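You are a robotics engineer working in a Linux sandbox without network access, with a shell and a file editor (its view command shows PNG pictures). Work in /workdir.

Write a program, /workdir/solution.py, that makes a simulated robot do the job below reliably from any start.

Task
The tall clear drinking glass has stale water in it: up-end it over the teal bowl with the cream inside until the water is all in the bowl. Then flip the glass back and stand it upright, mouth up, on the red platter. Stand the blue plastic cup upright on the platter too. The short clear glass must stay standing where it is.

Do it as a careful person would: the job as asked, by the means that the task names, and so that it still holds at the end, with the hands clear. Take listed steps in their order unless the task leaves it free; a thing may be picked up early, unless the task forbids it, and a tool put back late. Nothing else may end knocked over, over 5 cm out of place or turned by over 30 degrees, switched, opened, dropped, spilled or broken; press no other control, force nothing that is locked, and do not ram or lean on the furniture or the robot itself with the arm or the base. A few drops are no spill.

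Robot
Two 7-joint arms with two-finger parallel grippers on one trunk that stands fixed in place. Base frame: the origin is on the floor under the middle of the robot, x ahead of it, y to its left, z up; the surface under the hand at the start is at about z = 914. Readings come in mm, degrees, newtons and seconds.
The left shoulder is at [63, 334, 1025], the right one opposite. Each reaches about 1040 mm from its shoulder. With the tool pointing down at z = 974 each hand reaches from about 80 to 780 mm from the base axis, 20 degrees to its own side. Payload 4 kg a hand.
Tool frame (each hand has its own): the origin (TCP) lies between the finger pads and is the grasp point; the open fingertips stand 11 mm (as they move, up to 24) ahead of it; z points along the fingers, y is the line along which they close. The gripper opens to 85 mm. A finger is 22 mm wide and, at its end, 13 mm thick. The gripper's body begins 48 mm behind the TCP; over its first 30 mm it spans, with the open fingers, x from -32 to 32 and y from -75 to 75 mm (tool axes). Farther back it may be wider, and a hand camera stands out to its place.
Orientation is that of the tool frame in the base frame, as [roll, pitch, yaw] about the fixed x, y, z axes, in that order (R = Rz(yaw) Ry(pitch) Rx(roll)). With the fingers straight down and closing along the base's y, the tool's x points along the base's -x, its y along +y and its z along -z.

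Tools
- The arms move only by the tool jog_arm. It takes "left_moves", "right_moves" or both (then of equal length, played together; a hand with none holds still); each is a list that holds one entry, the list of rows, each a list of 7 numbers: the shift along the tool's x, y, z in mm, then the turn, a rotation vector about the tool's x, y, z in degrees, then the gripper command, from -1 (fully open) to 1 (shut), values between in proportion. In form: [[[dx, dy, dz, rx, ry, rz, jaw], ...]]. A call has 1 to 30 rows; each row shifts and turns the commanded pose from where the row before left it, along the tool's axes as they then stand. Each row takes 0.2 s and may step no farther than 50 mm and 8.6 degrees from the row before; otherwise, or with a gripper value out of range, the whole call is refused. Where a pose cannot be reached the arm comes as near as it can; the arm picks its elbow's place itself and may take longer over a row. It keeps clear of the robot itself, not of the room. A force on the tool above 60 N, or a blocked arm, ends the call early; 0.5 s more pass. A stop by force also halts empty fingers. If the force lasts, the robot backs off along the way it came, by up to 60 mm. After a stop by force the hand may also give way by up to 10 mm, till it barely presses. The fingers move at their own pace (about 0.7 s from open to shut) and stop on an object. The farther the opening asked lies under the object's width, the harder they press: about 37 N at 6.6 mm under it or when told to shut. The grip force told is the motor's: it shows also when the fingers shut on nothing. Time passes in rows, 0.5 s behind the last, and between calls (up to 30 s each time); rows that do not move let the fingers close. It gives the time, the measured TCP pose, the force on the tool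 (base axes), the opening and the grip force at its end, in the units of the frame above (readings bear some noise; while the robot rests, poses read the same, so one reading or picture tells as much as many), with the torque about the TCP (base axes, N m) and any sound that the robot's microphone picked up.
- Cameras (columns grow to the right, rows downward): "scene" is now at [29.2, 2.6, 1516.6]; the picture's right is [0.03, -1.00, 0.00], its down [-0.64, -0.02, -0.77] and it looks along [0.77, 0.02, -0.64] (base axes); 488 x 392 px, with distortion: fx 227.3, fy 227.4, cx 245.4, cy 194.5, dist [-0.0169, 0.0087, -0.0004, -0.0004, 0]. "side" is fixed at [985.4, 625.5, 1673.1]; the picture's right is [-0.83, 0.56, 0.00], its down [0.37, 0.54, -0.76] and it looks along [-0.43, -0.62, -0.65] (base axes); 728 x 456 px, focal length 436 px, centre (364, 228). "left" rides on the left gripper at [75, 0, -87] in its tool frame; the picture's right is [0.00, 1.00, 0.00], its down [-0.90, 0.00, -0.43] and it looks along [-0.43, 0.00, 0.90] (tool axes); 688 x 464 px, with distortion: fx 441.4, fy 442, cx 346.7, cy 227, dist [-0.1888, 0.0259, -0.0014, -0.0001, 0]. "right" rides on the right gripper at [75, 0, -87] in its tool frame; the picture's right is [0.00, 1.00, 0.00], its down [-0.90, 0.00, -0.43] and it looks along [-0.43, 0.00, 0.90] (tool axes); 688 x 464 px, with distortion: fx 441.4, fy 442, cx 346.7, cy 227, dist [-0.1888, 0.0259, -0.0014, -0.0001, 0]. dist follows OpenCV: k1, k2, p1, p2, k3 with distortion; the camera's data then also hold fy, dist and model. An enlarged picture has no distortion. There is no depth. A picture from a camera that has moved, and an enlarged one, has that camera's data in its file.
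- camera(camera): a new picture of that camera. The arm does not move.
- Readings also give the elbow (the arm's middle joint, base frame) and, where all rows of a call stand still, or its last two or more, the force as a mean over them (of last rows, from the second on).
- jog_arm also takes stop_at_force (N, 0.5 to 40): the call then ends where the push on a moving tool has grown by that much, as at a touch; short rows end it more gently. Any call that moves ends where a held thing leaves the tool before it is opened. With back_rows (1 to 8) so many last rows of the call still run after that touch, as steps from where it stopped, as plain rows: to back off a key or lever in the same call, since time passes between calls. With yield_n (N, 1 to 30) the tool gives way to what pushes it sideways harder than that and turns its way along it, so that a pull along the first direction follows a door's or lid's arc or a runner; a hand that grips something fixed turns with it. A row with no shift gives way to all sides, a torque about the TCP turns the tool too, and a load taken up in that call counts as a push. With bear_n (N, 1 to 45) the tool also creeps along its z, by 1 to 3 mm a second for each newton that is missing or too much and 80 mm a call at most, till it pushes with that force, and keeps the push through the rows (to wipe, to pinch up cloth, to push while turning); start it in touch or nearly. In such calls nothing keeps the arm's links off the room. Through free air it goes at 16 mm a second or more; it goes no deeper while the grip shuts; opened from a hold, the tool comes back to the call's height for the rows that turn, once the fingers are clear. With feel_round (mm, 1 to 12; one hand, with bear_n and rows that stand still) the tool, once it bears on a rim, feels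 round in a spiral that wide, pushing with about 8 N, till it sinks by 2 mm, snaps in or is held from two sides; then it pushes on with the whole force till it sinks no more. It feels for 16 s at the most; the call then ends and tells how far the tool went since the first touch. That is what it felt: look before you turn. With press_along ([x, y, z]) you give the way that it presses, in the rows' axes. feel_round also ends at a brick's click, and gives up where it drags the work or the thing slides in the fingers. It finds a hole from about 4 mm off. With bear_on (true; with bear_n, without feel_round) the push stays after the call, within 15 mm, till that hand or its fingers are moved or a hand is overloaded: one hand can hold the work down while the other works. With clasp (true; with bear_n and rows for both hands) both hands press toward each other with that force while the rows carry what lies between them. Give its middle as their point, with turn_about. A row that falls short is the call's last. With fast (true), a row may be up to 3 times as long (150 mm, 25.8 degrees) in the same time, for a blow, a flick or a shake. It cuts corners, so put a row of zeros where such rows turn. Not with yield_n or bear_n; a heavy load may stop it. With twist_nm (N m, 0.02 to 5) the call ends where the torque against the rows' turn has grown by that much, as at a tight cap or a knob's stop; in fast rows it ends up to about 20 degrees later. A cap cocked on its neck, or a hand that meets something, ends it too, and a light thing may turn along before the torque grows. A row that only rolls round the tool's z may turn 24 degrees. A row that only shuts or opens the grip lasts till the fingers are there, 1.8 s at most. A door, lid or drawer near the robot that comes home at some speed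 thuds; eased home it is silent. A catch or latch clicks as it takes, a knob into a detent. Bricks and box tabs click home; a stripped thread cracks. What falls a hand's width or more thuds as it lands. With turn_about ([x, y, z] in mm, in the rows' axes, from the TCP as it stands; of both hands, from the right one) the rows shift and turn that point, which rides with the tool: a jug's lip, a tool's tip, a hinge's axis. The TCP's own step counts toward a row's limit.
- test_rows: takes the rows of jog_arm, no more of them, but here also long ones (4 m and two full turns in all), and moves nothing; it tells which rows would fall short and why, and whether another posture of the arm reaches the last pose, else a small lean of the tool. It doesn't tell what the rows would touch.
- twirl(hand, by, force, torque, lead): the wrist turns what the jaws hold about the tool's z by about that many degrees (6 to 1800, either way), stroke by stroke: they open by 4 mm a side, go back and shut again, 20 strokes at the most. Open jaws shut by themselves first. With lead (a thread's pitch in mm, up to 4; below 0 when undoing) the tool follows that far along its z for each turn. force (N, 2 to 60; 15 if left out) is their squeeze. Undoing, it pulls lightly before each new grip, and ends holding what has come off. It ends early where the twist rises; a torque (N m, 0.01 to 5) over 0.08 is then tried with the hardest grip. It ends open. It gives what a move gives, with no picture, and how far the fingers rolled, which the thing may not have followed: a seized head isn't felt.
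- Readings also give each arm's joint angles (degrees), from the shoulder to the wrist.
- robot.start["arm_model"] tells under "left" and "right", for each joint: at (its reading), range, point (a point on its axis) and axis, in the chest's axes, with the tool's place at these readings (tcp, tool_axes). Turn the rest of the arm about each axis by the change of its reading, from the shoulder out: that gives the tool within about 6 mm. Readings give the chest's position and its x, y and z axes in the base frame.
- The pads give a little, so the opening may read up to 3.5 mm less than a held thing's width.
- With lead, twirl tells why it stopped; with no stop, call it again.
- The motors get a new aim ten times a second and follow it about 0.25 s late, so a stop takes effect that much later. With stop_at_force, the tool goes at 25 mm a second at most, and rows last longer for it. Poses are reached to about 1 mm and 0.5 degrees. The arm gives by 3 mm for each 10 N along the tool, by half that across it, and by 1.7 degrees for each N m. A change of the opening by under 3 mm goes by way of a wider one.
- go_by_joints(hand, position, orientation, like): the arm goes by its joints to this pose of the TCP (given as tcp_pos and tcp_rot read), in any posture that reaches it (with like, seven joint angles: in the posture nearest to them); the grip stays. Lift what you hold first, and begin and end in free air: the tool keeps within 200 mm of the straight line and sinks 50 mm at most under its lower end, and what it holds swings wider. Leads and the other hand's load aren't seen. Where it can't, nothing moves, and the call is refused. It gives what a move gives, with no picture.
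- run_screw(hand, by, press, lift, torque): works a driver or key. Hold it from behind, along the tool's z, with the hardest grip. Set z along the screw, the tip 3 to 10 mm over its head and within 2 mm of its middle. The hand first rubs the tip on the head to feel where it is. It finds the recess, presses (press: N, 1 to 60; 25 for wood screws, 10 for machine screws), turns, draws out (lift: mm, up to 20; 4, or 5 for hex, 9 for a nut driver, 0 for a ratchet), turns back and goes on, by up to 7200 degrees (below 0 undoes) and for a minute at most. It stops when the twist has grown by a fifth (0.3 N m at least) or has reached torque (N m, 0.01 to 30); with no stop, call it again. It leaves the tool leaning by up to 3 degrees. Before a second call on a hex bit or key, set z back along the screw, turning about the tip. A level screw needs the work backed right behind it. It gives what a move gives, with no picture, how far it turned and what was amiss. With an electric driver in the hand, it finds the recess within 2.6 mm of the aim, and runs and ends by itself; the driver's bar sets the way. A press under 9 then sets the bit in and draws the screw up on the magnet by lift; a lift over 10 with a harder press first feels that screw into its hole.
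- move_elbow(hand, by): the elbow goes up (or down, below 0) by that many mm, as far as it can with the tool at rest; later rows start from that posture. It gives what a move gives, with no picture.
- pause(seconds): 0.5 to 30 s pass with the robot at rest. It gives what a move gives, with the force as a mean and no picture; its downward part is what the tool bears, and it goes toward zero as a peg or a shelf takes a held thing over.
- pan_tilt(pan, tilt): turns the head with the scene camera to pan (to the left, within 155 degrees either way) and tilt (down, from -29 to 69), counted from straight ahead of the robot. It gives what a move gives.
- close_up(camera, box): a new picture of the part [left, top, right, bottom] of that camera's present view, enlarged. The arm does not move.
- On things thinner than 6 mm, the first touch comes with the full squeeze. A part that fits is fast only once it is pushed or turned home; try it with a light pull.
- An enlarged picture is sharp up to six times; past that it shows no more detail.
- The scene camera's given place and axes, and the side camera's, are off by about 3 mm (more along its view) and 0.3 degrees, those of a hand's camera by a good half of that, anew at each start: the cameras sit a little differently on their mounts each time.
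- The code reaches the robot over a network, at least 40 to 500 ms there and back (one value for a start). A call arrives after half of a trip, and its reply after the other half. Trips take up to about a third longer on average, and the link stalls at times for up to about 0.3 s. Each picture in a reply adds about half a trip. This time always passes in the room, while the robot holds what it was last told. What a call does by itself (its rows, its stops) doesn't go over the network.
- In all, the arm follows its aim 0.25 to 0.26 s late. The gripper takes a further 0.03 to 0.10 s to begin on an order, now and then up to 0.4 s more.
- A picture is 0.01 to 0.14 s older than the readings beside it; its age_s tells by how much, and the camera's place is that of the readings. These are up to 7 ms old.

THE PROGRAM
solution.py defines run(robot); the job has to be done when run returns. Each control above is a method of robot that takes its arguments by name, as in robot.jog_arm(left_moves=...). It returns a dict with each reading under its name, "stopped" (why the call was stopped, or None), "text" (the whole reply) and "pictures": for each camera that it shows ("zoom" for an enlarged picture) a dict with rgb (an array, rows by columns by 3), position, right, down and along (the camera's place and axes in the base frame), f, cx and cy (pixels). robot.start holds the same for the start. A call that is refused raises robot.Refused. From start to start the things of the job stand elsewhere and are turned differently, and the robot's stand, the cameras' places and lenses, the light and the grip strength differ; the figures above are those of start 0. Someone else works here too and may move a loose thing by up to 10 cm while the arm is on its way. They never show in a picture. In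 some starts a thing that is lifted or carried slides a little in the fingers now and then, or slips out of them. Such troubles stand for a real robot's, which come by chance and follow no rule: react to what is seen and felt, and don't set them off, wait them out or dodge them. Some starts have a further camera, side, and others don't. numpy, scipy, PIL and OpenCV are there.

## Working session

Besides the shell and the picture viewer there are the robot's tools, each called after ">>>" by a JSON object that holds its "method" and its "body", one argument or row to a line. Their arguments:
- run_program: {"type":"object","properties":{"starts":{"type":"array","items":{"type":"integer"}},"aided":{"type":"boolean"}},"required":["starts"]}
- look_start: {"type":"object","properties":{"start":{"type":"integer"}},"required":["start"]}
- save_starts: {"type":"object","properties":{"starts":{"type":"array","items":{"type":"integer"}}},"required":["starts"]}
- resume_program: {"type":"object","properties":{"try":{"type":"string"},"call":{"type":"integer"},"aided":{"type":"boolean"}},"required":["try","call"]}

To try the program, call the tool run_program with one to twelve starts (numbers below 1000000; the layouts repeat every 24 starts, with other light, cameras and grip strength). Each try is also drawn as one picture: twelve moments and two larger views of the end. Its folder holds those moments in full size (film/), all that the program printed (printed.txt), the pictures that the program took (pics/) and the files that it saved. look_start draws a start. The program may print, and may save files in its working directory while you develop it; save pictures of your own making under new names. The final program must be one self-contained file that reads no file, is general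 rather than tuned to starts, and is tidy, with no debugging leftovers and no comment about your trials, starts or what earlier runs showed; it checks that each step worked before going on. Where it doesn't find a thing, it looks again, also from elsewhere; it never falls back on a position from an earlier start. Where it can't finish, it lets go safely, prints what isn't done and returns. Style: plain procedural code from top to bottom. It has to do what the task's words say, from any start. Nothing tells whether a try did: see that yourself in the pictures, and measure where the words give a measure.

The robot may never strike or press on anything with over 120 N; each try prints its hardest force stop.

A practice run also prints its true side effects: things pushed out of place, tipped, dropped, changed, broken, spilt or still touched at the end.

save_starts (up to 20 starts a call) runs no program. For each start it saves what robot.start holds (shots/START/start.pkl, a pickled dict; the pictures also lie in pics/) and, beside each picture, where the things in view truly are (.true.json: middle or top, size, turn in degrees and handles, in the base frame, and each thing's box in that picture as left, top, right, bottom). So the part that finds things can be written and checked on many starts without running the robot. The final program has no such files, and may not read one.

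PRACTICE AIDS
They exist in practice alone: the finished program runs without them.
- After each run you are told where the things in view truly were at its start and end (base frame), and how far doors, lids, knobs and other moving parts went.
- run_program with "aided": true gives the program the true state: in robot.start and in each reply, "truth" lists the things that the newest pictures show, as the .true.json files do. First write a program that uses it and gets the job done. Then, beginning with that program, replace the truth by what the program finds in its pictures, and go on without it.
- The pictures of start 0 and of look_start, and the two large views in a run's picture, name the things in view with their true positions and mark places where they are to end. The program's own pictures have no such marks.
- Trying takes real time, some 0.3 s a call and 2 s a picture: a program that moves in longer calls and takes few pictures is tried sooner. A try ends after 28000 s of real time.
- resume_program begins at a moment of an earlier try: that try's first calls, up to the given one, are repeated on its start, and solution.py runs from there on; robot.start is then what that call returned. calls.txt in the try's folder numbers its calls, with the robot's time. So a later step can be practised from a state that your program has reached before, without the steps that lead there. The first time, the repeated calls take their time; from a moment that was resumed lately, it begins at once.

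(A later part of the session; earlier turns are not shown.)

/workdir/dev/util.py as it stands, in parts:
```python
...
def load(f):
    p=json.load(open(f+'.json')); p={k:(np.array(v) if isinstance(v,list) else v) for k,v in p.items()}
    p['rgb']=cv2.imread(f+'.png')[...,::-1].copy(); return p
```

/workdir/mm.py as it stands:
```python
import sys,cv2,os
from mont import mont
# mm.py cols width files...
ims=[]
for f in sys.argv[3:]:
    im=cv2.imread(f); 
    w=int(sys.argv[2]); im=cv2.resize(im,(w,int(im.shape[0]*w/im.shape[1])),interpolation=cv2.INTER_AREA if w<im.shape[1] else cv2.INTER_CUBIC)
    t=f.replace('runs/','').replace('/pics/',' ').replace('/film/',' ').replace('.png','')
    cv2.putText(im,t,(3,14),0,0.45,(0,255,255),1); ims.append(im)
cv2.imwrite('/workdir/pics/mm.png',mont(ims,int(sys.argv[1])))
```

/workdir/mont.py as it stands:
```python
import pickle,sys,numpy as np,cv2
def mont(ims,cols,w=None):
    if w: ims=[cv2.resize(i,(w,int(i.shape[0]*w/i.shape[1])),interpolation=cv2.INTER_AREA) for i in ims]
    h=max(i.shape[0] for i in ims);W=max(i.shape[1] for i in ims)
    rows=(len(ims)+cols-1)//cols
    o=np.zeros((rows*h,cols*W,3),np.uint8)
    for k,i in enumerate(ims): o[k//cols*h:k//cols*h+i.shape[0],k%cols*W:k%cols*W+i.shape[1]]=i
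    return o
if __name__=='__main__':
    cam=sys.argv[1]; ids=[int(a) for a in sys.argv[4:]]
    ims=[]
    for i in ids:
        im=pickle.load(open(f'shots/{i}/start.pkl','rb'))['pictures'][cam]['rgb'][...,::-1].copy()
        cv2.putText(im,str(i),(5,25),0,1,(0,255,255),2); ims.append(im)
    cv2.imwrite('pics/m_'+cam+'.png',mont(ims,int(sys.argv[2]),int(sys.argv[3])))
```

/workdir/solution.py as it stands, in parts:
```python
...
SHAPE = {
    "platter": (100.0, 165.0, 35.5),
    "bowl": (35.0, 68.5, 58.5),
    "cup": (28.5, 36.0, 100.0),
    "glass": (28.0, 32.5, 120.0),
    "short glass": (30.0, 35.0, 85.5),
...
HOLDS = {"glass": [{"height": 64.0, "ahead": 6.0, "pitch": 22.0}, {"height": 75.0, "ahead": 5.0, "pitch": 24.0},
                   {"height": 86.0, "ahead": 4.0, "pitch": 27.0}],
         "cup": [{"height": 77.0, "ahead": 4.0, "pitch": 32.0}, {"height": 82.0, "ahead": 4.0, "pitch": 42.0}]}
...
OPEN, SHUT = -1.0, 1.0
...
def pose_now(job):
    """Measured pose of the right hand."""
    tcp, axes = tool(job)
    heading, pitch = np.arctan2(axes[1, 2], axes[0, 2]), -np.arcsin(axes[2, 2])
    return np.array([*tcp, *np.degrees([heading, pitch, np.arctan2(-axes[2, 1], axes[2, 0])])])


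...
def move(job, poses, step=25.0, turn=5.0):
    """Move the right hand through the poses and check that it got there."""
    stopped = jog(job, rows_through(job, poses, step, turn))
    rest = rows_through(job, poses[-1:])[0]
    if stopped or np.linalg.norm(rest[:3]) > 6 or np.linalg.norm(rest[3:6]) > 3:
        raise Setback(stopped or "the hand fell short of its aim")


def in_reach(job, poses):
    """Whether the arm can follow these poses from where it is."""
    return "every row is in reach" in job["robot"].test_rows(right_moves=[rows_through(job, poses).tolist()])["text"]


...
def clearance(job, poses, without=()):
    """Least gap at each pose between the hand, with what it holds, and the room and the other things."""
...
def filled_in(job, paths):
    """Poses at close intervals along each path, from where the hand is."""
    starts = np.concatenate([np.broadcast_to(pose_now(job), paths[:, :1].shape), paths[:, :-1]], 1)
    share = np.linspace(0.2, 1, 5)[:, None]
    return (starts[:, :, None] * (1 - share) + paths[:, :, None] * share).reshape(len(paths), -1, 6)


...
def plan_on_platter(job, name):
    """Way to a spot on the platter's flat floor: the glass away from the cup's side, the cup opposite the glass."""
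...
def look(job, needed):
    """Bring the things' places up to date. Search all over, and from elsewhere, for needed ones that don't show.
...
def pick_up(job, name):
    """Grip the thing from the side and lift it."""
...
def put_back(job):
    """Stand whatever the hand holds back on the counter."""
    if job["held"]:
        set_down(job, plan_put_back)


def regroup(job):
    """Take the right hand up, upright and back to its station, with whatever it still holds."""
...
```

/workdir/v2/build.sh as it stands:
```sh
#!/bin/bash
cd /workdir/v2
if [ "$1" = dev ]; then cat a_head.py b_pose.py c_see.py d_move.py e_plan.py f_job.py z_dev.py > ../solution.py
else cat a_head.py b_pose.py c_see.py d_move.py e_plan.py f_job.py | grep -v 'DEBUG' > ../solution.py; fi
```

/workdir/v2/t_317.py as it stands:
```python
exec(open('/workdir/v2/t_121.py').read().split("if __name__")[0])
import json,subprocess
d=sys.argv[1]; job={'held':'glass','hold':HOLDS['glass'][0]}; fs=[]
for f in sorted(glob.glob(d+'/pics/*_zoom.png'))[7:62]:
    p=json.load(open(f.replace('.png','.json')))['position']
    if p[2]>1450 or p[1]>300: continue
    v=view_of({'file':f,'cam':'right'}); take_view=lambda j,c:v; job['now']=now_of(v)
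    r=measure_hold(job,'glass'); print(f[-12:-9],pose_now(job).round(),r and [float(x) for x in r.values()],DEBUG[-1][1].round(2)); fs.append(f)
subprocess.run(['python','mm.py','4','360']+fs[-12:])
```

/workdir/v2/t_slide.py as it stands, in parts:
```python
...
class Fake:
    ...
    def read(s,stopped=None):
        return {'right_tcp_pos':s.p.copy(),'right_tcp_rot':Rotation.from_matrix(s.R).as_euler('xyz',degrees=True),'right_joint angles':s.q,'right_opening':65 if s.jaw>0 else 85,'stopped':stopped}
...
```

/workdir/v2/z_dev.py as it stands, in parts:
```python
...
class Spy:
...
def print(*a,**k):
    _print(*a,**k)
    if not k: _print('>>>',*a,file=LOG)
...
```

```bash
cd /workdir; cat v2/t_121.py; cat v2/t_slide.py; cat v2/t_plan.py; grep -n DEBUG v2/c_see.py; python v2/t_317.py runs/029_start317
```

```text
exec(open('/workdir/v2/t_lib.py').read())
CAM=np.array([[0,1,0],[-0.90,0,-0.43],[-0.43,0,0.90]]); 
def now_of(view):
    C=np.column_stack([view['right'],view['down'],view['along']])
    a=np.arctan2(0.43,0.90); a=np.radians(25.5)
    T=np.column_stack([[0,1,0],[-np.cos(a),0,-np.sin(a)],[-np.sin(a),0,np.cos(a)]])
    R=C@T.T
    tcp=view['position']-R@np.array([75,0,-87.])
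    return {'right_tcp_pos':tcp,'right_tcp_rot':Rotation.from_matrix(R).as_euler('xyz',degrees=True)}
if __name__=='__main__':
  job={'held':None,'hold':HOLDS['glass'][0]}
  for n in ('019','023','026','032','036','046','050'):
    m={'file':f'/workdir/runs/021_start121/pics/{n}_zoom.png','cam':'right'}
    v=view_of(m); take_view=lambda job,c:v
    job['now']=now_of(v)
    seen=measure_hold(job,'glass'); old=job['hold']
    if seen and job['held']: job['hold']={key: seen[key] if abs(seen[key] - old[key]) > limit else old[key] for key, limit in HOLD_TOLERANCE.items()}
    print(n,pose_now(job),seen and {k:float(x) for k,x in seen.items()},DEBUG[-1][1].round(2),'->',[float(x) for x in job['hold'].values()]); job['held']='glass'
import pickle,json,glob,time,sys
K={}; exec(open('/workdir/dev/a_head.py').read(),K); exec(open('/workdir/dev/b_motion.py').read(),K)
for f in ('a_head','b_pose','c_see','d_move','e_plan','f_job'): exec(open(f'/workdir/v2/{f}.py').read())
np.set_printoptions(precision=0, suppress=True, linewidth=220)
NAMES={'water glass':'glass','plastic cup':'cup','short glass':'short glass','soup bowl':'bowl','red platter':'platter'}
def ik(kj,q,p,R,rounds):
    low,high=np.array(kj['robot'].start['arm_model']['right']['range']).T; q=q[None].copy()
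    for i in range(rounds+1):
        places,spins,tcp,axes=K['chain'](kj,'right',q)
        e=np.hstack([(p-tcp)/300,Rotation.from_matrix(R@axes.transpose(0,2,1)).as_rotvec()])
        if np.linalg.norm(e)<0.003 or i==rounds: break
        J=np.concatenate([np.cross(spins,tcp[:,None]-places)/300,spins],2)
        st=(J@np.linalg.solve(J.transpose(0,2,1)@J+0.0005*np.eye(6),e[...,None]))[...,0]
        st*=min(1,0.35/(abs(st).max()+1e-9)); q=np.clip(q+np.degrees(st),low,high)
    return q[0],np.linalg.norm(e)<0.01,np.minimum(q[0]-low,high-q[0]).min(),places[0]
class Fake:
    class Refused(Exception): pass
    def __init__(s,i,rng,nudge):
        s.start=pickle.load(open(f'/workdir/shots/{i}/start.pkl','rb')); s.kj={'robot':s,'now':s.start}; s.T={}
        for f in glob.glob(f'/workdir/shots/{i}/pics/*.true.json'):
            for t in json.load(open(f))['things']:
                if t['name'] in NAMES: s.T[NAMES[t['name']]]=np.array([*t['centre'][:2],914.])
        if nudge:
            for _ in range(100):
                n=rng.choice(['glass','cup','bowl','platter']); a=rng.uniform(0,7); p=s.T[n]+rng.uniform(50,100)*np.array([np.cos(a),np.sin(a),0])
                g=s.T['short glass']; d=(p-g)@WALL_AXES; r=SHAPE[n][1]
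                if all(apart(p,s.T[m])>SHAPE[m][1]+r+8 for m in s.T if m!=n) and -420+SHAPE[n][0]<d[0]<190-r and d[1]>-330+r: s.T[n]=p; s.nud=n; break
        s.q=np.array(POSTURE['right'],float); s.p=STATION[:3].copy(); s.R=axes_of(STATION); s.jaw=-1; s.fails=0; s.spare=99; s.held=None; s.out=[]; s.cab=999
        s.q,_,_,_=ik(s.kj,s.q,s.p,s.R,30); s.start={**s.start,**s.read()}
    def read(s,stopped=None):
        return {'right_tcp_pos':s.p.copy(),'right_tcp_rot':Rotation.from_matrix(s.R).as_euler('xyz',degrees=True),'right_joint angles':s.q,'right_opening':65 if s.jaw>0 else 85,'stopped':stopped}
    def walk(s,rows):
        q,p,R=s.q,s.p,s.R; sp=99
        for r in np.array(rows):
            n=int(max(1,np.ceil(np.linalg.norm(r[:3])/30),np.ceil(np.linalg.norm(r[3:6])/8))); d=R@r[:3]/n
            for _ in range(n):
                p=p+d; R=R@Rotation.from_rotvec(r[3:6]/n,degrees=True).as_matrix(); q,ok,x,pl=ik(s.kj,q,p,R,12); sp=min(sp,x)
                if not ok: return None
        return q,p,R,sp,pl
    def test_rows(s,right_moves):
        ok=s.walk(right_moves[0]); s.fails+=ok is None
        return {'text':'every row is in reach' if ok else 'no'}
    def pause(s,seconds): return s.read()
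    def jog_arm(s,right_moves,stop_at_force=None):
        rows=np.array(right_moves[0]); assert len(rows)<=30 and np.linalg.norm(rows[:,:3],axis=1).max()<50 and np.linalg.norm(rows[:,3:6],axis=1).max()<8.6,rows
        if stop_at_force: rows=rows*[.636,.636,.636,1,1,1,1]
        w=s.walk(rows)
        if w is None: s.out.append('SHORT'); return s.read()
        s.q,s.p,s.R,sp,pl=w; s.spare=min(s.spare,sp); jaw=rows[-1,6]; pose=pose_now({'now':s.read()})
        b=K['arm_balls'](pl[None])[0]; s.cab=min(s.cab,(np.linalg.norm(np.maximum(np.array([525,60,1416])-b@WALL_AXES,0),axis=1)-55).min())
        if abs(pose[5])>170: s.out.append(f'pour h{pose[3]:.0f} z{pose[2]:.0f}')
        if jaw>0>s.jaw: s.n=0; s.true=None; s.held=min(('glass','cup'),key=lambda n:apart(s.T[n],s.p)); s.out.append(f'{s.held} h{pose[3]:.0f} p{pose[4]:.0f}')
        if jaw<0<s.jaw: s.T[s.held]=np.array([*shifted(pose,-5)[:2],920]); s.out.append(f"set h{pose[3]:.0f} {s.T[s.held][:2]-s.T['platter'][:2]}"); s.held=None
        s.jaw=jaw
        return s.read('touch' if stop_at_force else None)

take_view=lambda job,c:None
locate=lambda job,name,views:(job['robot'].T[name].copy(),3)
def measure_hold(job,name):
    r=job['robot']
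    if not job['held']: return {**job['hold'],'aside':0}
    r.n+=1
    if r.true is None: r.true=dict(job['hold'])
    if r.slides and (r.n==r.when or name=='cup'):
        r.slides-=1; h=r.true; H=SHAPE[name][2]
        dh=rng.uniform(-22,10) if r.n in (3,4) and name=='glass' else (rng.uniform(-12,68) if name=='glass' else rng.uniform(-40,30))
        r.true={'height':min(H+12,h['height']+dh),'ahead':h['ahead']+rng.uniform(-8,10),'pitch':h['pitch']+3*rng.integers(-4,5)}
        r.out.append(f"SLIDE{r.n} {[round(float(v)) for v in r.true.values()]}"); r.when=rng.integers(1,7)
    return {**r.true,'aside':0}
_p=print
rng=np.random.default_rng(int(sys.argv[2])); nudge=int(sys.argv[1]); bad=0; N=0
for i in list(range(24))*int(sys.argv[3]):
    r=Fake(i,rng,nudge); r.slides=2; r.when=rng.integers(1,7); print=lambda *a:r.out.append(' '.join(map(str,a))[:44] if 'Done' not in a[0] else 'ok'); run(r); N+=1
    if r.out[-1]!='ok' or r.cab<15 or sum('Setback' in o for o in r.out)>3: bad+=r.out[-1]!='ok'; _p(i,getattr(r,'nud',''),f'cab {r.cab:.0f}',' | '.join(r.out[:8]),'...',r.out[-1], flush=True)
_p('bad',bad,'of',N)
import pickle,json,glob,time,sys
K={}; exec(open('/workdir/dev/a_head.py').read(),K); exec(open('/workdir/dev/b_motion.py').read(),K)
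for f in ('a_head','b_pose','c_see','d_move','e_plan','f_job'): exec(open(f'/workdir/v2/{f}.py').read())
np.set_printoptions(precision=0, suppress=True, linewidth=220)
NAMES={'water glass':'glass','plastic cup':'cup','short glass':'short glass','soup bowl':'bowl','red platter':'platter'}
def ik(kj,q,p,R,rounds):
    low,high=np.array(kj['robot'].start['arm_model']['right']['range']).T; q=q[None].copy()
    for i in range(rounds+1):
        places,spins,tcp,axes=K['chain'](kj,'right',q)
        e=np.hstack([(p-tcp)/300,Rotation.from_matrix(R@axes.transpose(0,2,1)).as_rotvec()])
        if np.linalg.norm(e)<0.003 or i==rounds: break
        J=np.concatenate([np.cross(spins,tcp[:,None]-places)/300,spins],2)
        st=(J@np.linalg.solve(J.transpose(0,2,1)@J+0.0005*np.eye(6),e[...,None]))[...,0]
        st*=min(1,0.35/(abs(st).max()+1e-9)); q=np.clip(q+np.degrees(st),low,high)
    return q[0],np.linalg.norm(e)<0.01,np.minimum(q[0]-low,high-q[0]).min(),places[0]
class Fake:
    class Refused(Exception): pass
    def __init__(s,i,rng,nudge):
        s.start=pickle.load(open(f'/workdir/shots/{i}/start.pkl','rb')); s.kj={'robot':s,'now':s.start}; s.T={}
        for f in glob.glob(f'/workdir/shots/{i}/pics/*.true.json'):
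            for t in json.load(open(f))['things']:
                if t['name'] in NAMES: s.T[NAMES[t['name']]]=np.array([*t['centre'][:2],914.])
        if nudge:
            for _ in range(100):
                n=rng.choice(['glass','cup','bowl','platter']); a=rng.uniform(0,7); p=s.T[n]+rng.uniform(50,100)*np.array([np.cos(a),np.sin(a),0])
                g=s.T['short glass']; d=(p-g)@WALL_AXES; r=SHAPE[n][1]
                if all(apart(p,s.T[m])>SHAPE[m][1]+r+8 for m in s.T if m!=n) and -420+SHAPE[n][0]<d[0]<190-r and d[1]>-330+r: s.T[n]=p; s.nud=n; break
        s.q=np.array(POSTURE['right'],float); s.p=STATION[:3].copy(); s.R=axes_of(STATION); s.jaw=-1; s.fails=0; s.spare=99; s.held=None; s.out=[]; s.cab=999
        s.q,_,_,_=ik(s.kj,s.q,s.p,s.R,30); s.start={**s.start,**s.read()}
    def read(s,stopped=None):
        return {'right_tcp_pos':s.p.copy(),'right_tcp_rot':Rotation.from_matrix(s.R).as_euler('xyz',degrees=True),'right_joint angles':s.q,'right_opening':65 if s.jaw>0 else 85,'stopped':stopped}
    def walk(s,rows):
        q,p,R=s.q,s.p,s.R; sp=99
        for r in np.array(rows):
            n=int(max(1,np.ceil(np.linalg.norm(r[:3])/30),np.ceil(np.linalg.norm(r[3:6])/8))); d=R@r[:3]/n
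            for _ in range(n):
                p=p+d; R=R@Rotation.from_rotvec(r[3:6]/n,degrees=True).as_matrix(); q,ok,x,pl=ik(s.kj,q,p,R,12); sp=min(sp,x)
                if not ok: return None
        return q,p,R,sp,pl
    def test_rows(s,right_moves):
        ok=s.walk(right_moves[0]); s.fails+=ok is None
        return {'text':'every row is in reach' if ok else 'no'}
    def pause(s,seconds): return s.read()
    def jog_arm(s,right_moves,stop_at_force=None):
        rows=np.array(right_moves[0]); assert len(rows)<=30 and np.linalg.norm(rows[:,:3],axis=1).max()<50 and np.linalg.norm(rows[:,3:6],axis=1).max()<8.6,rows
        if stop_at_force: rows=rows*[.636,.636,.636,1,1,1,1]
        w=s.walk(rows)
        if w is None: s.out.append('SHORT'); return s.read()
        s.q,s.p,s.R,sp,pl=w; s.spare=min(s.spare,sp); jaw=rows[-1,6]; pose=pose_now({'now':s.read()})
        b=K['arm_balls'](pl[None])[0]; s.cab=min(s.cab,(np.linalg.norm(np.maximum(np.array([525,60,1416])-b@WALL_AXES,0),axis=1)-55).min())
        if abs(pose[5])>170: s.out.append(f'pour h{pose[3]:.0f} z{pose[2]:.0f}')
        if jaw>0>s.jaw: s.held=min(('glass','cup'),key=lambda n:apart(s.T[n],s.p)); s.out.append(f'{s.held} h{pose[3]:.0f} p{pose[4]:.0f}')
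        if jaw<0<s.jaw: s.T[s.held]=np.array([*shifted(pose,-5)[:2],920]); s.out.append(f"set h{pose[3]:.0f} {s.T[s.held][:2]-s.T['platter'][:2]}"); s.held=None
        s.jaw=jaw
        return s.read('touch' if stop_at_force else None)
take_view=lambda job,c:None
locate=lambda job,name,views:(job['robot'].T[name].copy(),3)
measure_hold=lambda job,name:{**job['hold'],'aside':0}
_p=print
rng=np.random.default_rng(int(sys.argv[2])); nudge=int(sys.argv[1]); bad=0
for i in list(range(24))*max(nudge,1):
    r=Fake(i,rng,nudge); print=lambda *a:r.out.append(' '.join(map(str,a))[:44] if 'Done' not in a[0] else 'ok'); run(r)
    d=apart(r.T['glass'],r.T['cup'])
    if not nudge or r.out[-1]!='ok' or r.fails>3 or len(r.out)>6 or d<90 or r.cab<20: _p(i,getattr(r,'nud',''),f'fails {r.fails} spare {r.spare:.0f} cab {r.cab:.0f} apart {d:.0f}',' | '.join(r.out[:9]), {k:v[:2] for k,v in r.T.items()} if r.out[-1]!='ok' else '')
110:    DEBUG.append((name, support.max(), support[apart(feet, best) > 45].max(), [s[apart(feet, best) < 20].max() for _, _, s in sightings]))
142:    DEBUG.append(('hold', clearness, 0, []))
019 [ 452. -105.  978.   65.   22.   -0.] [62.0, 7.5, 25.0, 1.5] 0.75
023 [ 452. -105. 1112.   65.   22.   -0.] [102.0, 9.0, 22.0, 0.0] 0.72
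026 [ 452. -106. 1150.   67.   22.    0.] [104.0, 10.5, 25.0, 0.0] 0.73
039 [ 432. -154. 1119.   68.   22.   -0.] None 0.24
046 [ 370. -321. 1191.   45.   24.   -0.] None 0.28
052 [ 428. -165. 1119.   65.   22.   -0.] None 0.38
054 [ 427. -163.  999.   65.   22.    0.] None 0.29
057 [ 451. -112.  978.   65.   22.   -0.] [64.0, 7.5, 25.0, 1.5] 0.7
061 [ 450. -113. 1112.   65.   22.   -0.] [64.0, 6.0, 22.0, 0.0] 0.79
064 [ 617. -223. 1112.   52.   22.    0.] [56.0, 9.0, 19.0, 0.0] 0.75
070 [ 616. -225. 1104.   53.   22.    0.] [56.0, 7.5, 19.0, 1.5] 0.7
074 [ 582. -183. 1067.   52.   22.   52.] [56.0, 7.5, 19.0, 1.5] 0.66
083 [ 646. -227. 1106.   52.   -8.  178.] [54.0, 13.5, 22.0, 1.5] 0.56
087 [ 616. -225. 1120.   53.   22.    1.] [50.0, 13.5, 22.0, 1.5] 0.65
093 [ 765.  209. 1102.   60.   22.   -0.] [68.0, 18.0, 22.0, -3.0] 0.46
098 [ 752.  214. 1179.   60.   22.   -0.] None 0.32
116 [ 755.  212. 1180.   60.   22.   -0.] [136.0, 12.0, 25.0, 1.5] 0.49
132 [ 754.  213. 1179.   60.   22.    0.] None 0.45
```

```bash
cd /workdir; ls runs/029_start317/film; ls runs/029_start317/pics | grep png | sed -n 60,150p | tr '\n' ' '; python mm.py 3 640 runs/029_start317/pics/{094,099,103,117,133,137}_zoom.png 2>&1 | tail -1; for i in 093 094 095 098 099 100 103 104 116 117 118 132 133 134 137 138; do [ -f runs/029_start317/pics/${i}_zoom.json ] && python -c "import json;print('$i',json.load(open('runs/029_start317/pics/${i}_zoom.json'))['position'])"; done
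```

```text
00_0s.png
01_17s.png
02_44s.png
03_63s.png
04_92s.png
05_116s.png
06_148s.png
07_183s.png
08_236s.png
09_289s.png
10_358s.png
11_417s.png
129_zoom.png 132_zoom.png 133_zoom.png 134_zoom.png 137_zoom.png 138_zoom.png 144_zoom.png 145_zoom.png 148_zoom.png 149_zoom.png 150_zoom.png 153_zoom.png 154_zoom.png 160_zoom.png 161_zoom.png 164_zoom.png 165_zoom.png 166_zoom.png 169_zoom.png 170_zoom.png 176_zoom.png 177_zoom.png 180_zoom.png 181_zoom.png 182_zoom.png 184_zoom.png 185_zoom.png 191_zoom.png 192_zoom.png 196_zoom.png 197_zoom.png 198_zoom.png 200_zoom.png 201_zoom.png 207_zoom.png 208_zoom.png 214_zoom.png 215_zoom.png 219_zoom.png 220_zoom.png 221_zoom.png 223_zoom.png 224_zoom.png 230_zoom.png 231_zoom.png 235_zoom.png 236_zoom.png 237_zoom.png 239_zoom.png 240_zoom.png 246_zoom.png 247_zoom.png 250_zoom.png 251_zoom.png 252_zoom.png 254_zoom.png 255_zoom.png 263_zoom.png 264_zoom.png 265_zoom.png 267_zoom.png 268_zoom.png 273_zoom.png 274_zoom.png 275_zoom.png 277_zoom.png 278_zoom.png 093 [738.7, 163.5, 1204.1]
094 [20.8, 1.8, 1501.5]
095 [366.4, 395.3, 1316.0]
098 [725.6, 168.3, 1280.9]
099 [20.7, 1.7, 1501.5]
100 [366.4, 395.2, 1316.0]
103 [20.7, 1.7, 1501.5]
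104 [366.4, 395.2, 1316.0]
116 [728.7, 166.6, 1281.8]
117 [20.7, 1.7, 1501.5]
118 [366.4, 395.3, 1316.0]
132 [727.9, 167.8, 1280.8]
133 [20.7, 1.7, 1501.5]
134 [366.5, 395.3, 1316.0]
137 [20.7, 1.7, 1501.5]
138 [366.4, 395.3, 1316.0]
```

View /workdir/runs/029_start317/film.png

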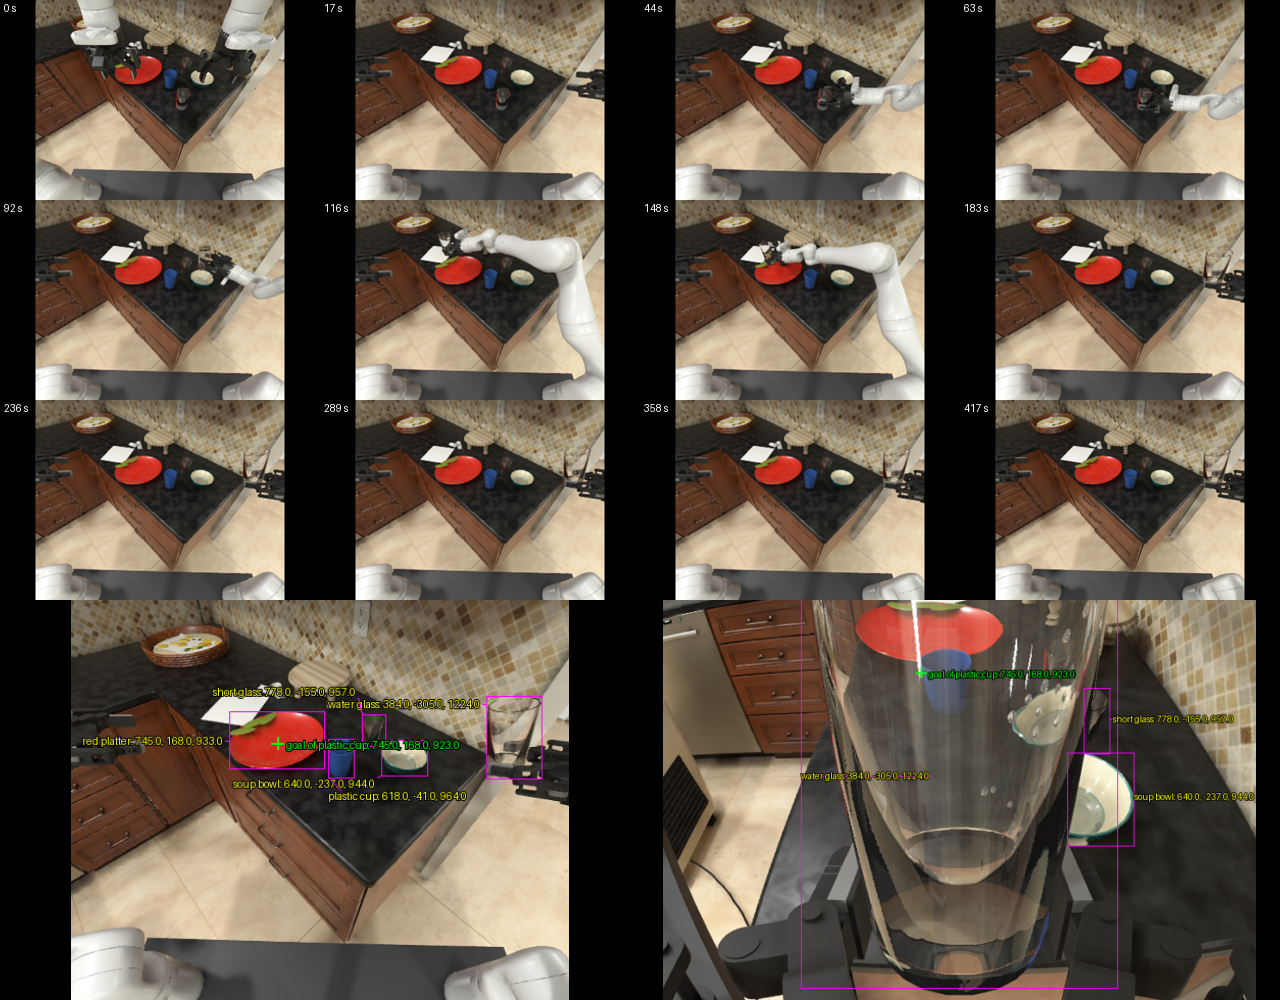

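```bash
cd /workdir; cat v2/t_open.py; echo ------; cat v2/t_open2.py; echo -----; cat v2/t_lib.py; echo ----; cat v2/t_hold3.py; ls runs/*/meta.pkl | wc -l; ls runs | cut -c1-3 | uniq -c
```

```text
exec(open('/workdir/v2/t_lib.py').read())
import os
rows={}
for d in sorted(glob.glob('/workdir/runs/0[0-9][0-9]_*')):
    if not os.path.exists(d+'/meta.pkl') or int(d.split('/')[-1][:3])<9: continue
    try: M=ds.run(d)
    except Exception as e: continue
    first={}
    for m in M:
        if not(m['cam']=='right' and m['tag'].startswith('measure_hold') and m.get('held') and m['held'] in m['truth']): continue
        name=m['held']; t=m['truth'][name]; tcp,axes=tool(m); hold=m.get('hold') or HOLDS[name][0]
        up=axes_of([0,0,0,0,hold['pitch'],0])@(axes.T@(t['centre']-tcp)); h=SHAPE[name][2]/2-up[2]
        p=pose_now(m)
        rows.setdefault(name,[]).append((h,m['now']['right_opening'],t['tilt'],p[4],p[5],hold['pitch'],m['now']['right_grip_force'],d[14:]))
for name,R in rows.items():
    A=np.array([r[:7] for r in R],float); k=np.polyfit(A[:,0],A[:,1],1); res=A[:,1]-np.polyval(k,A[:,0])
    print(name,len(A),'fit',k.round(3).tolist(),'sd',res.std().round(2),'max',np.abs(res).max().round(2))
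    for lo in range(40,130,10):
        s=(A[:,0]>=lo)&(A[:,0]<lo+10)
        if s.any(): print('  h',lo,s.sum(),A[s,1].mean().round(2),A[s,1].std().round(2),A[s,1].min(),A[s,1].max())
    up=np.abs(A[:,4])<3
    print('  tilt when level',np.bincount(A[up,2].astype(int)).tolist())
    for r in R:
        if abs(r[4])<3 and r[2]>6: print('   ',np.round(r[:7],1).tolist(),r[7])
------
exec(open('/workdir/v2/t_lib.py').read())
import os
for d in sorted(glob.glob('/workdir/runs/0[0-9][0-9]_*')):
    if not os.path.exists(d+'/meta.pkl') or int(d.split('/')[-1][:3])<9: continue
    try: M=ds.run(d)
    except Exception as e: continue
    seq=[]
    def flush():
        if len(seq)>1:
            A=np.array([s[1:] for s in seq])
            if np.ptp(A[:,0])>6 or np.ptp(A[:,2])>0.5 or A[0,0]>95 or (seq[0][0]=='glass' and d[14:17]>'015' and A[0,0]>70): print(d[14:],seq[0][0],' '.join(f'{h:.0f}/{a:.0f}/{o:.1f}' for h,a,o in A))
        seq.clear()
    for m in M:
        if m['cam']=='right' and m['tag'].startswith('measure_hold'):
            if not m.get('held'): flush(); continue
            if m['held'] not in m['truth']: continue
            name=m['held']; t=m['truth'][name]; tcp,axes=tool(m); hold=m.get('hold') or HOLDS[name][0]
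            up=axes_of([0,0,0,0,22 if name=='glass' else 32,0])@(axes.T@(t['centre']-tcp)); h=SHAPE[name][2]/2-up[2]
            seq.append((name,h,up[0],m['now']['right_opening']))
    flush()
-----
import sys,time,glob,pickle
sys.path.insert(0,'/workdir/dev'); import ds
for f in ('a_head','b_pose','c_see','d_move','e_plan','f_job'): exec(open(f'/workdir/v2/{f}.py').read())
DEBUG=[]
np.set_printoptions(precision=1, suppress=True, linewidth=220)
def view_of(m):
    view=ds.load(m['file'])
    class R:
        start={'pictures':{m['cam']:{**view,'rgb':view['rgb']}}}
        def close_up(s,**k): return {'pictures':{'zoom':view}}
    return _take({'robot':R()},m['cam'])
_take=take_view
def looks(pat):
    out=[]
    for m in ds.allruns(pat):
        if m['tag'].startswith('look'):
            if m['cam']=='scene': out.append([m])
            else: out[-1].append(m)
    return out
----
exec(open('/workdir/v2/t_hold2.py').read().rsplit("if __name__",1)[0])
def variant(job,name):
    global take_view
    take_view=lambda j,c:job['view']
    r=measure_hold(job,name) or dict(height=-99,ahead=0,aside=0,pitch=0)
    return r['height'],r['ahead'],r['aside'],r['pitch'],DEBUG[-1][1]
S=samples(); report(S,{},True)
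56
      1 003
      1 004
      2 005
      2 006
     12 007
      1 008
      2 009
      6 010
     10 011
      1 012
      1 013
      1 014
      1 015
     10 016
     10 017
      1 018
      1 019
     12 020
     12 021
      1 022
      4 023
     12 024
     12 025
      2 026
     12 027
      1 028
     12 029
```

```bash
cd /workdir; python v2/t_open2.py 2>&1 | tail -40
```

```text
023_start102 glass 65/5/59.1 65/5/59.1 64/4/59.1 61/6/58.0 59/7/58.0 55/7/57.2 55/7/57.2
023_start121 glass 64/4/60.8 64/5/59.4 64/5/59.4 64/7/58.1 60/8/58.2 58/7/57.7 58/7/57.7
023_start123 glass 63/9/60.6 64/10/60.6 64/9/60.6 64/10/60.6 63/8/58.9 63/9/58.9
023_start123 cup 76/6/70.4 70/7/69.0
023_start28 glass 108/6/65.2 107/7/65.2
023_start28 glass 76/7/64.0 75/7/64.0 75/7/64.0 76/7/64.0 74/8/63.7 75/8/63.2
028_start305 glass 64/5/60.8 65/5/59.9 64/6/59.9 62/8/58.2 63/7/58.2 63/7/58.1
```

```bash
cd /workdir; cat dev/ds.py; cat v2/t_hold2.py; cat > v2/y_collect.py <<'EOF'

def run(robot):
    robot = Spy(robot)
    global measure_hold
    job = {"robot": robot, "now": robot.start, "at": {}, "held": None, "hold": None, "came from": None,
           "jaw": OPEN, "lookout": 0, "poured": False}
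    rng = np.random.default_rng(int(abs(robot.start['right_tcp_pos'][0] * 1000)))
    real = measure_hold
    def measure_hold(job, name):
        if job['held']: real(job, name)
        return {**job['hold'], 'aside': 0}
    regroup(job); look(job, list(SHAPE))
    tests = [('glass', rng.uniform(32, 38), rng.uniform(6, 16), 22), ('glass', rng.uniform(21, 28), rng.uniform(10, 17), 30),
             ('glass', rng.uniform(38, 50), rng.uniform(2, 16), 22), ('glass', rng.uniform(98, 120), rng.uniform(0, 12), 22),
             ('cup', rng.uniform(28, 45), rng.uniform(12, 17), 28), ('cup', rng.uniform(45, 62), rng.uniform(8, 16), 32), ('cup', rng.uniform(90, 102), rng.uniform(0, 12), 32)]
    for name, h, a, p in tests:
        HOLDS[name] = [{'height': h, 'ahead': a, 'pitch': float(p)}]
        try:
            look(job, [name]) if not job['held'] else put_back(job)
            pick_up(job, name)
            pose = pose_now(job)
            for over in (rng.choice(['bowl', 'platter']),):
                try:
                    path = plan_on_platter(job, 'platter') if over == 'platter' else None
                except NoWay: path = None
                there = path[0] if path is not None else np.array([*(job['at']['bowl'][:2] + pose[:2]) / 2, pose[2], pose[3], p, 0])
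                there[4] = p
                if in_reach(job, [there]) and clearance(job, filled_in(job, there[None, None])).min() > 5:
                    move(job, [there]); measure_hold(job, name)
            put_back(job)
        except (Setback, robot.Refused) as trouble:
            print(name, round(h), trouble)
            regroup(job)
EOF
cd v2; ./build.sh dev; cat y_collect.py >> ../solution.py; python -c "import ast;ast.parse(open('/workdir/solution.py').read())"
```

```text
import pickle,glob,json,cv2,numpy as np
def load(f):
    f=f.replace('.png','')
    p=json.load(open(f+'.json')); p={k:(np.array(v) if isinstance(v,list) else v) for k,v in p.items()}
    p['rgb']=cv2.imread(f+'.png')[...,::-1].copy(); return p
def run(d):
    M,model=pickle.load(open(d+'/meta.pkl','rb'))
    f=sorted(x for x in glob.glob(d+'/pics/*.png') if '/000_' not in x)
    for m,x in zip(M,f): m['file']=x; m['run']=d; m['model']=model
    return M[:len(f)]
def allruns(pat='007_*'):
    return [m for d in sorted(glob.glob('/workdir/runs/'+pat),key=lambda s:(s.split('_start')[0],int(s.split('_start')[1]))) for m in run(d)]
def files(tag,cam,zoom=False,pat='007_*'):
    return [m['file'] for m in allruns(pat) if m['tag']==tag and m['cam']==cam and m['zoom']==zoom]
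if __name__=='__main__':
    import sys; print(*files(sys.argv[1],sys.argv[2],len(sys.argv)>3 and sys.argv[3]=='z',*sys.argv[4:]))
exec(open('/workdir/v2/t_121.py').read().split("if __name__")[0])
import os
from multiprocessing import Pool
cv2.setNumThreads(1)
def samples():
    S=[]
    for d in sorted(glob.glob('/workdir/runs/0[0-9][0-9]_*')):
        if not os.path.exists(d+'/meta.pkl') or int(d.split('/')[-1][:3])<9: continue
        try: M=ds.run(d)
        except Exception: continue
        p0=22
        for m in M:
            if m['cam']=='right' and m['tag'].startswith('measure_hold'):
                if not m.get('held'): p0=round(pose_now(m)[4])
                tcp,axes=tool(m)
                cand=[n for n in ('glass','cup') if n in m['truth']]
                if not cand: continue
                name=m.get('held') or min(cand,key=lambda n:apart(np.array(m['truth'][n]['centre']),tcp))
                if name not in m['truth']: continue
                t=m['truth'][name]
                up=axes_of([0,0,0,0,p0,0])@(axes.T@(t['centre']-tcp)); h=SHAPE[name][2]/2-up[2]
                if np.linalg.norm(up[:2])>30 or h>140: continue
                S.append(dict(file=m['file'],cam='right',now=m['now'],held=m.get('held'),name=name,p0=p0,h=h,a=up[0],s=up[1],tilt=t['tilt']))
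    for f,h in [(f'021_start121/pics/{n}',131) for n in ('023','026','032','036','046','050')]:
        m={'file':f'/workdir/runs/{f}_zoom.png','cam':'right'}
        S.append(dict(**m,now=now_of(ds.load(m['file'])),held='glass',name='glass',p0=22,h=h,a=2,s=0,tilt=0))
    return S
def variant(job,name,floor=0.4,share=0.04,prange=24,pstep=3,pen=0.01,cap=9,dist=120,top=4,glassfloor=False,keep=200):
    view, (tcp, axes), usual = job['view'], tool(job), job["hold"]
    edges, play = edge_field(view, name, dist), 3.0 if job["held"] else 7.5
    feet = np.array(list(itertools.product(np.arange(-9, 20, 1.5), np.arange(-play, play + 1, 1.5),
                                           -np.arange(SHAPE[name][2] + top, max(usual["height"] - 36, 24), -2))))
    rims, floors = (on_wall(name, feet, np.linspace(0, 2 * np.pi, 25), s) for s in (1.0, share if name=='glass' else 0.04))
    fits = []
    for pitch in usual["pitch"] + np.arange(-prange, prange+1, pstep):
        turn = axes_of([0, 0, 0, 0, pitch, 0]) @ axes.T
        level = {**view, **{key: turn @ view[key] for key in ("right", "down", "along")},
                 "position": turn @ (view["position"] - tcp)}
        rim = along_edges(level, edges, rims)
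        likely = np.argsort(-rim)[:keep]
        score = rim[likely] + (floor * along_edges(level, edges, floors[likely]) if name in COLOUR or glassfloor else 0)
        best = likely[score.argmax()]
        fits.append((score.max() - pen * min(abs(pitch - usual["pitch"]), cap), rim[best], pitch, *feet[best]))
    _, clearness, pitch, ahead, aside, depth = max(fits)
    return -depth,ahead,aside,pitch,clearness
def one(a):
    m,kw=a
    job={'view':view_of(m),'now':m['now'],'held':m['held'],'hold':{'height':min(m['h'],64 if m['name']=='glass' else 77),'pitch':m['p0']}}
    r=variant(job,m['name'],**kw)
    # rim-centre error
    return (r[0]-m['h'],r[1]-m['a'],r[2]-m['s'],r[3]-m['p0'],r[4])
def report(S,kw,show=False):
    with Pool(os.cpu_count()) as P: E=np.array(P.map(one,[(m,kw) for m in S]))
    print(kw)
    for label,sel in (('glass open',lambda m:m['name']=='glass' and not m['held']),('glass held',lambda m:m['name']=='glass' and m['held'] and m['h']<100),('glass deep',lambda m:m['name']=='glass' and m['h']>=100),('cup',lambda m:m['name']=='cup')):
        s=np.array([bool(sel(m)) for m in S]); e=E[s]
        if len(e): print(f'  {label:11} n{len(e)} |h|>6: {(abs(e[:,0])>6).sum()} |h|>12: {(abs(e[:,0])>12).sum()} sd h {e[:,0].std():.1f} a {e[:,1].std():.1f}  |p|>7: {(abs(e[:,3])>7).sum()} |p|>13: {(abs(e[:,3])>13).sum()} clear min {e[:,4].min():.2f} med {np.median(e[:,4]):.2f}')
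    if show:
        for m,e in zip(S,E):
            if abs(e[0])>6 or abs(e[3])>7 or e[4]<0.5: print('    ',m['file'][14:],m['name'],f"h {m['h']:.0f} a {m['a']:.0f} tilt {m['tilt']}",pose_now(m)[4:].round(),np.round(e,2).tolist())
if __name__=='__main__':
    S=samples(); S=S if os.environ.get('ALL') else [m for i,m in enumerate(S) if m['h']>=100 or (m['name']=='glass' and (i%5==0 or abs(pose_now(m)[5])>100))]; print(len(S))
    for a in sys.argv[1:]:
        t=time.time(); report(S,eval(f'dict({a.rstrip("!")})'),a.endswith('!')); print(f'  {time.time()-t:.0f}s')
```

>>> {"method": "run_program", "body": {
  "starts": [1,4,7,10,13,17,20,22],
  "aided": true
}}

```text
start 1: the program ran to its end; ended at 259 s after 176 calls; force stops 0; side effects: none; picture: runs/030_start1/film.png
truly, at the start (base frame, mm): water glass middle [488.0, -64.0, 974.0], turned -135.0 degrees; soup bowl middle [605.0, -147.0, 944.0], turned -118.0 degrees; red platter middle [792.0, 170.0, 933.0], turned -135.0 degrees; plastic cup middle [544.0, 22.0, 964.0], turned 158.0 degrees; short glass middle [813.0, -120.0, 957.0], turned -135.0 degrees
truly, at the end (base frame, mm): water glass middle [488.0, -64.0, 974.0], turned -127.0 degrees; soup bowl middle [605.0, -147.0, 944.0], turned -118.0 degrees; red platter middle [792.0, 170.0, 933.0], turned -135.0 degrees; plastic cup middle [610.0, 83.0, 964.0], turned -87.0 degrees; short glass middle [813.0, -120.0, 957.0], turned -135.0 degrees; wide top drawer middle [778.0, 116.0, 758.0], slid to 0.0 (shut 0.0, open 453.0)
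truly, parts that move: wide top drawer slides from 0 (shut) to 453 (open) mm: 0 at the start, 0 to 0 on the way, 0 at the end
glass 33 no clear way is in reach
glass 46 no clear way is in reach

start 4: the program ran to its end; ended at 92 s after 73 calls; force stops 0; side effects: none; picture: runs/030_start4/film.png
truly, at the start (base frame, mm): water glass middle [417.0, -64.0, 974.0], turned -135.0 degrees; soup bowl middle [522.0, -140.0, 944.0], turned -124.0 degrees; red platter middle [704.0, 193.0, 933.0], turned 48.0 degrees; plastic cup middle [388.0, 70.0, 964.0], turned 43.0 degrees; short glass middle [742.0, -120.0, 957.0], turned -135.0 degrees
truly, at the end (base frame, mm): water glass middle [415.0, -64.0, 974.0], turned -135.0 degrees; soup bowl middle [522.0, -140.0, 944.0], turned -124.0 degrees; red platter middle [704.0, 193.0, 933.0], turned 48.0 degrees; plastic cup middle [388.0, 70.0, 964.0], turned 43.0 degrees; short glass middle [742.0, -120.0, 957.0], turned -135.0 degrees
truly, parts that move: wide top drawer slides from 0 (shut) to 453 (open) mm: 0 at the start, 0 to 0 on the way, 0 at the end
glass 37 no clear way is in reach
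glass 27 no clear way is in reach
glass 45 no clear way is in reach
cup 42 no clear way is in reach
cup 47 no clear way is in reach
cup 91 no clear way is in reach

start 7: the program crashed; ended at 151 s after 91 calls; force stops 0; side effects: water glass n5 tipped; spilled 59 ml or g; something was spilt; picture: runs/030_start7/film.png
truly, at the start (base frame, mm): water glass middle [453.0, -99.0, 974.0], turned -135.0 degrees; soup bowl middle [632.0, -201.0, 944.0], turned 147.0 degrees; red platter middle [757.0, 134.0, 933.0], turned -135.0 degrees; plastic cup middle [475.0, 68.0, 964.0], turned -139.0 degrees; short glass middle [778.0, -155.0, 957.0], turned -135.0 degrees
truly, at the end (base frame, mm): water glass middle [485.0, -28.0, 944.0], turned 146.0 degrees; soup bowl middle [632.0, -201.0, 944.0], turned 147.0 degrees; red platter middle [757.0, 134.0, 933.0], turned -135.0 degrees; plastic cup middle [475.0, 68.0, 964.0], turned -139.0 degrees; short glass middle [778.0, -155.0, 957.0], turned -135.0 degrees
truly, parts that move: wide top drawer slides from 0 (shut) to 453 (open) mm: 0 at the start, 0 to 0 on the way, 0 at the end
glass 26 the glass found no footing
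glass 40 stopped in row 8 (right hand): the held thing left the tool; the commanded pose is now the measured one
Traceback (most recent call last):
  File "solution.py", line 731, in run
    pick_up(job, name)
    ~~~~~~~^^^^^^^^^^^
  File "solution.py", line 522, in pick_up
    heading, pitch = come_over(job, plan_grip, name)[0, 3:5]
                     ~~~~~~~~~^^^^^^^^^^^^^^^^^^^^^^
  File "solution.py", line 512, in come_over
    path = plan(job, *names)
  File "solution.py", line 401, in plan_grip
    grips = [grip_pose(hold, job["at"][name], heading) for hold in HOLDS[name] for heading in headings]
                             ~~~~~~~~~^^^^^^
KeyError: 'glass'

start 10: the program ran to its end; ended at 267 s after 158 calls; force stops 0; side effects: plastic beaker is still touched; picture: runs/030_start10/film.png
truly, at the start (base frame, mm): water glass middle [453.0, -99.0, 974.0], turned -135.0 degrees; soup bowl middle [621.0, -196.0, 944.0], turned 161.0 degrees; red platter middle [757.0, 134.0, 933.0], turned -135.0 degrees; plastic cup middle [549.0, 25.0, 964.0], turned 125.0 degrees; short glass middle [778.0, -155.0, 957.0], turned -135.0 degrees
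truly, at the end (base frame, mm): water glass middle [450.0, -95.0, 974.0], turned -133.0 degrees; soup bowl middle [621.0, -196.0, 944.0], turned 161.0 degrees; red platter middle [757.0, 134.0, 933.0], turned -135.0 degrees; plastic cup middle [381.0, -309.0, 1210.0], turned -169.0 degrees; short glass middle [778.0, -155.0, 957.0], turned -135.0 degrees
truly, parts that move: wide top drawer slides from 0 (shut) to 453 (open) mm: 0 at the start, 0 to 0 on the way, 0 at the end
cup 29 no clear way is in reach
cup 52 no clear way is in reach
cup 100 no clear way is in reach

start 13: the program ran to its end; ended at 381 s after 228 calls; force stops 0; side effects: plastic beaker is still touched; picture: runs/030_start13/film.png
truly, at the start (base frame, mm): water glass middle [488.0, -64.0, 974.0], turned -135.0 degrees; soup bowl middle [651.0, -146.0, 944.0], turned -132.0 degrees; red platter middle [792.0, 170.0, 933.0], turned -135.0 degrees; plastic cup middle [533.0, 42.0, 964.0], turned -27.0 degrees; short glass middle [813.0, -120.0, 957.0], turned -135.0 degrees
truly, at the end (base frame, mm): water glass middle [519.0, -90.0, 974.0], turned -132.0 degrees; soup bowl middle [651.0, -146.0, 944.0], turned -132.0 degrees; red platter middle [792.0, 170.0, 933.0], turned -135.0 degrees; plastic cup middle [374.0, -317.0, 1145.0], turned 43.0 degrees; short glass middle [813.0, -120.0, 957.0], turned -135.0 degrees
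truly, parts that move: wide top drawer slides from 0 (shut) to 453 (open) mm: 0 at the start, 0 to 0 on the way, 0 at the end
cup 96 the cup found no footing

start 17: the program ran to its end; ended at 199 s after 114 calls; force stops 0; side effects: none; picture: runs/030_start17/film.png
truly, at the start (base frame, mm): water glass middle [488.0, -134.0, 974.0], turned -135.0 degrees; soup bowl middle [648.0, -163.0, 944.0], turned -64.0 degrees; red platter middle [792.0, 99.0, 933.0], turned -135.0 degrees; plastic cup middle [467.0, -33.0, 964.0], turned -40.0 degrees; short glass middle [813.0, -191.0, 957.0], turned -135.0 degrees
truly, at the end (base frame, mm): water glass middle [494.0, -143.0, 974.0], turned -142.0 degrees; soup bowl middle [648.0, -163.0, 944.0], turned -64.0 degrees; red platter middle [792.0, 99.0, 933.0], turned -135.0 degrees; plastic cup middle [467.0, -33.0, 964.0], turned -40.0 degrees; short glass middle [813.0, -191.0, 957.0], turned -135.0 degrees
truly, parts that move: wide top drawer slides from 0 (shut) to 453 (open) mm: 0 at the start, 0 to 0 on the way, 0 at the end
glass 32 the glass is no longer in front of the fingers
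glass 23 the glass is no longer in front of the fingers
cup 42 no clear way is in reach
cup 49 no clear way is in reach
cup 99 no clear way is in reach

start 20: the program ran to its end; ended at 262 s after 183 calls; force stops 0; side effects: none; picture: runs/030_start20/film.png
truly, at the start (base frame, mm): water glass middle [453.0, -170.0, 974.0], turned -135.0 degrees; soup bowl middle [637.0, -307.0, 944.0], turned -88.0 degrees; red platter middle [733.0, 78.0, 933.0], turned -140.0 degrees; plastic cup middle [534.0, -66.0, 964.0], turned 170.0 degrees; short glass middle [778.0, -226.0, 957.0], turned -135.0 degrees
truly, at the end (base frame, mm): water glass middle [458.0, -170.0, 974.0], turned -128.0 degrees; soup bowl middle [637.0, -307.0, 944.0], turned -88.0 degrees; red platter middle [733.0, 78.0, 933.0], turned -140.0 degrees; plastic cup middle [597.0, -65.0, 964.0], turned -91.0 degrees; short glass middle [778.0, -226.0, 957.0], turned -135.0 degrees; wide top drawer middle [743.0, 10.0, 758.0], slid to 0.0 (shut 0.0, open 453.0)
truly, parts that move: wide top drawer slides from 0 (shut) to 453 (open) mm: 0 at the start, 0 to 0 on the way, 0 at the end
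glass 21 the glass is no longer in front of the fingers
cup 38 no clear way is in reach

start 22: the program ran to its end; ended at 219 s after 151 calls; force stops 0; side effects: none; picture: runs/030_start22/film.png
truly, at the start (base frame, mm): water glass middle [453.0, -99.0, 974.0], turned -135.0 degrees; soup bowl middle [591.0, -140.0, 944.0], turned 44.0 degrees; red platter middle [757.0, 134.0, 933.0], turned -135.0 degrees; plastic cup middle [525.0, -18.0, 964.0], turned -177.0 degrees; short glass middle [778.0, -156.0, 957.0], turned -135.0 degrees
truly, at the end (base frame, mm): water glass middle [452.0, -96.0, 974.0], turned -128.0 degrees; soup bowl middle [591.0, -140.0, 944.0], turned 44.0 degrees; red platter middle [757.0, 134.0, 933.0], turned -135.0 degrees; plastic cup middle [525.0, -18.0, 964.0], turned -177.0 degrees; short glass middle [778.0, -156.0, 957.0], turned -135.0 degrees
truly, parts that move: wide top drawer slides from 0 (shut) to 453 (open) mm: 0 at the start, 0 to 0 on the way, 0 at the end
cup 43 no clear way is in reach
cup 52 no clear way is in reach
cup 101 no clear way is in reach
```

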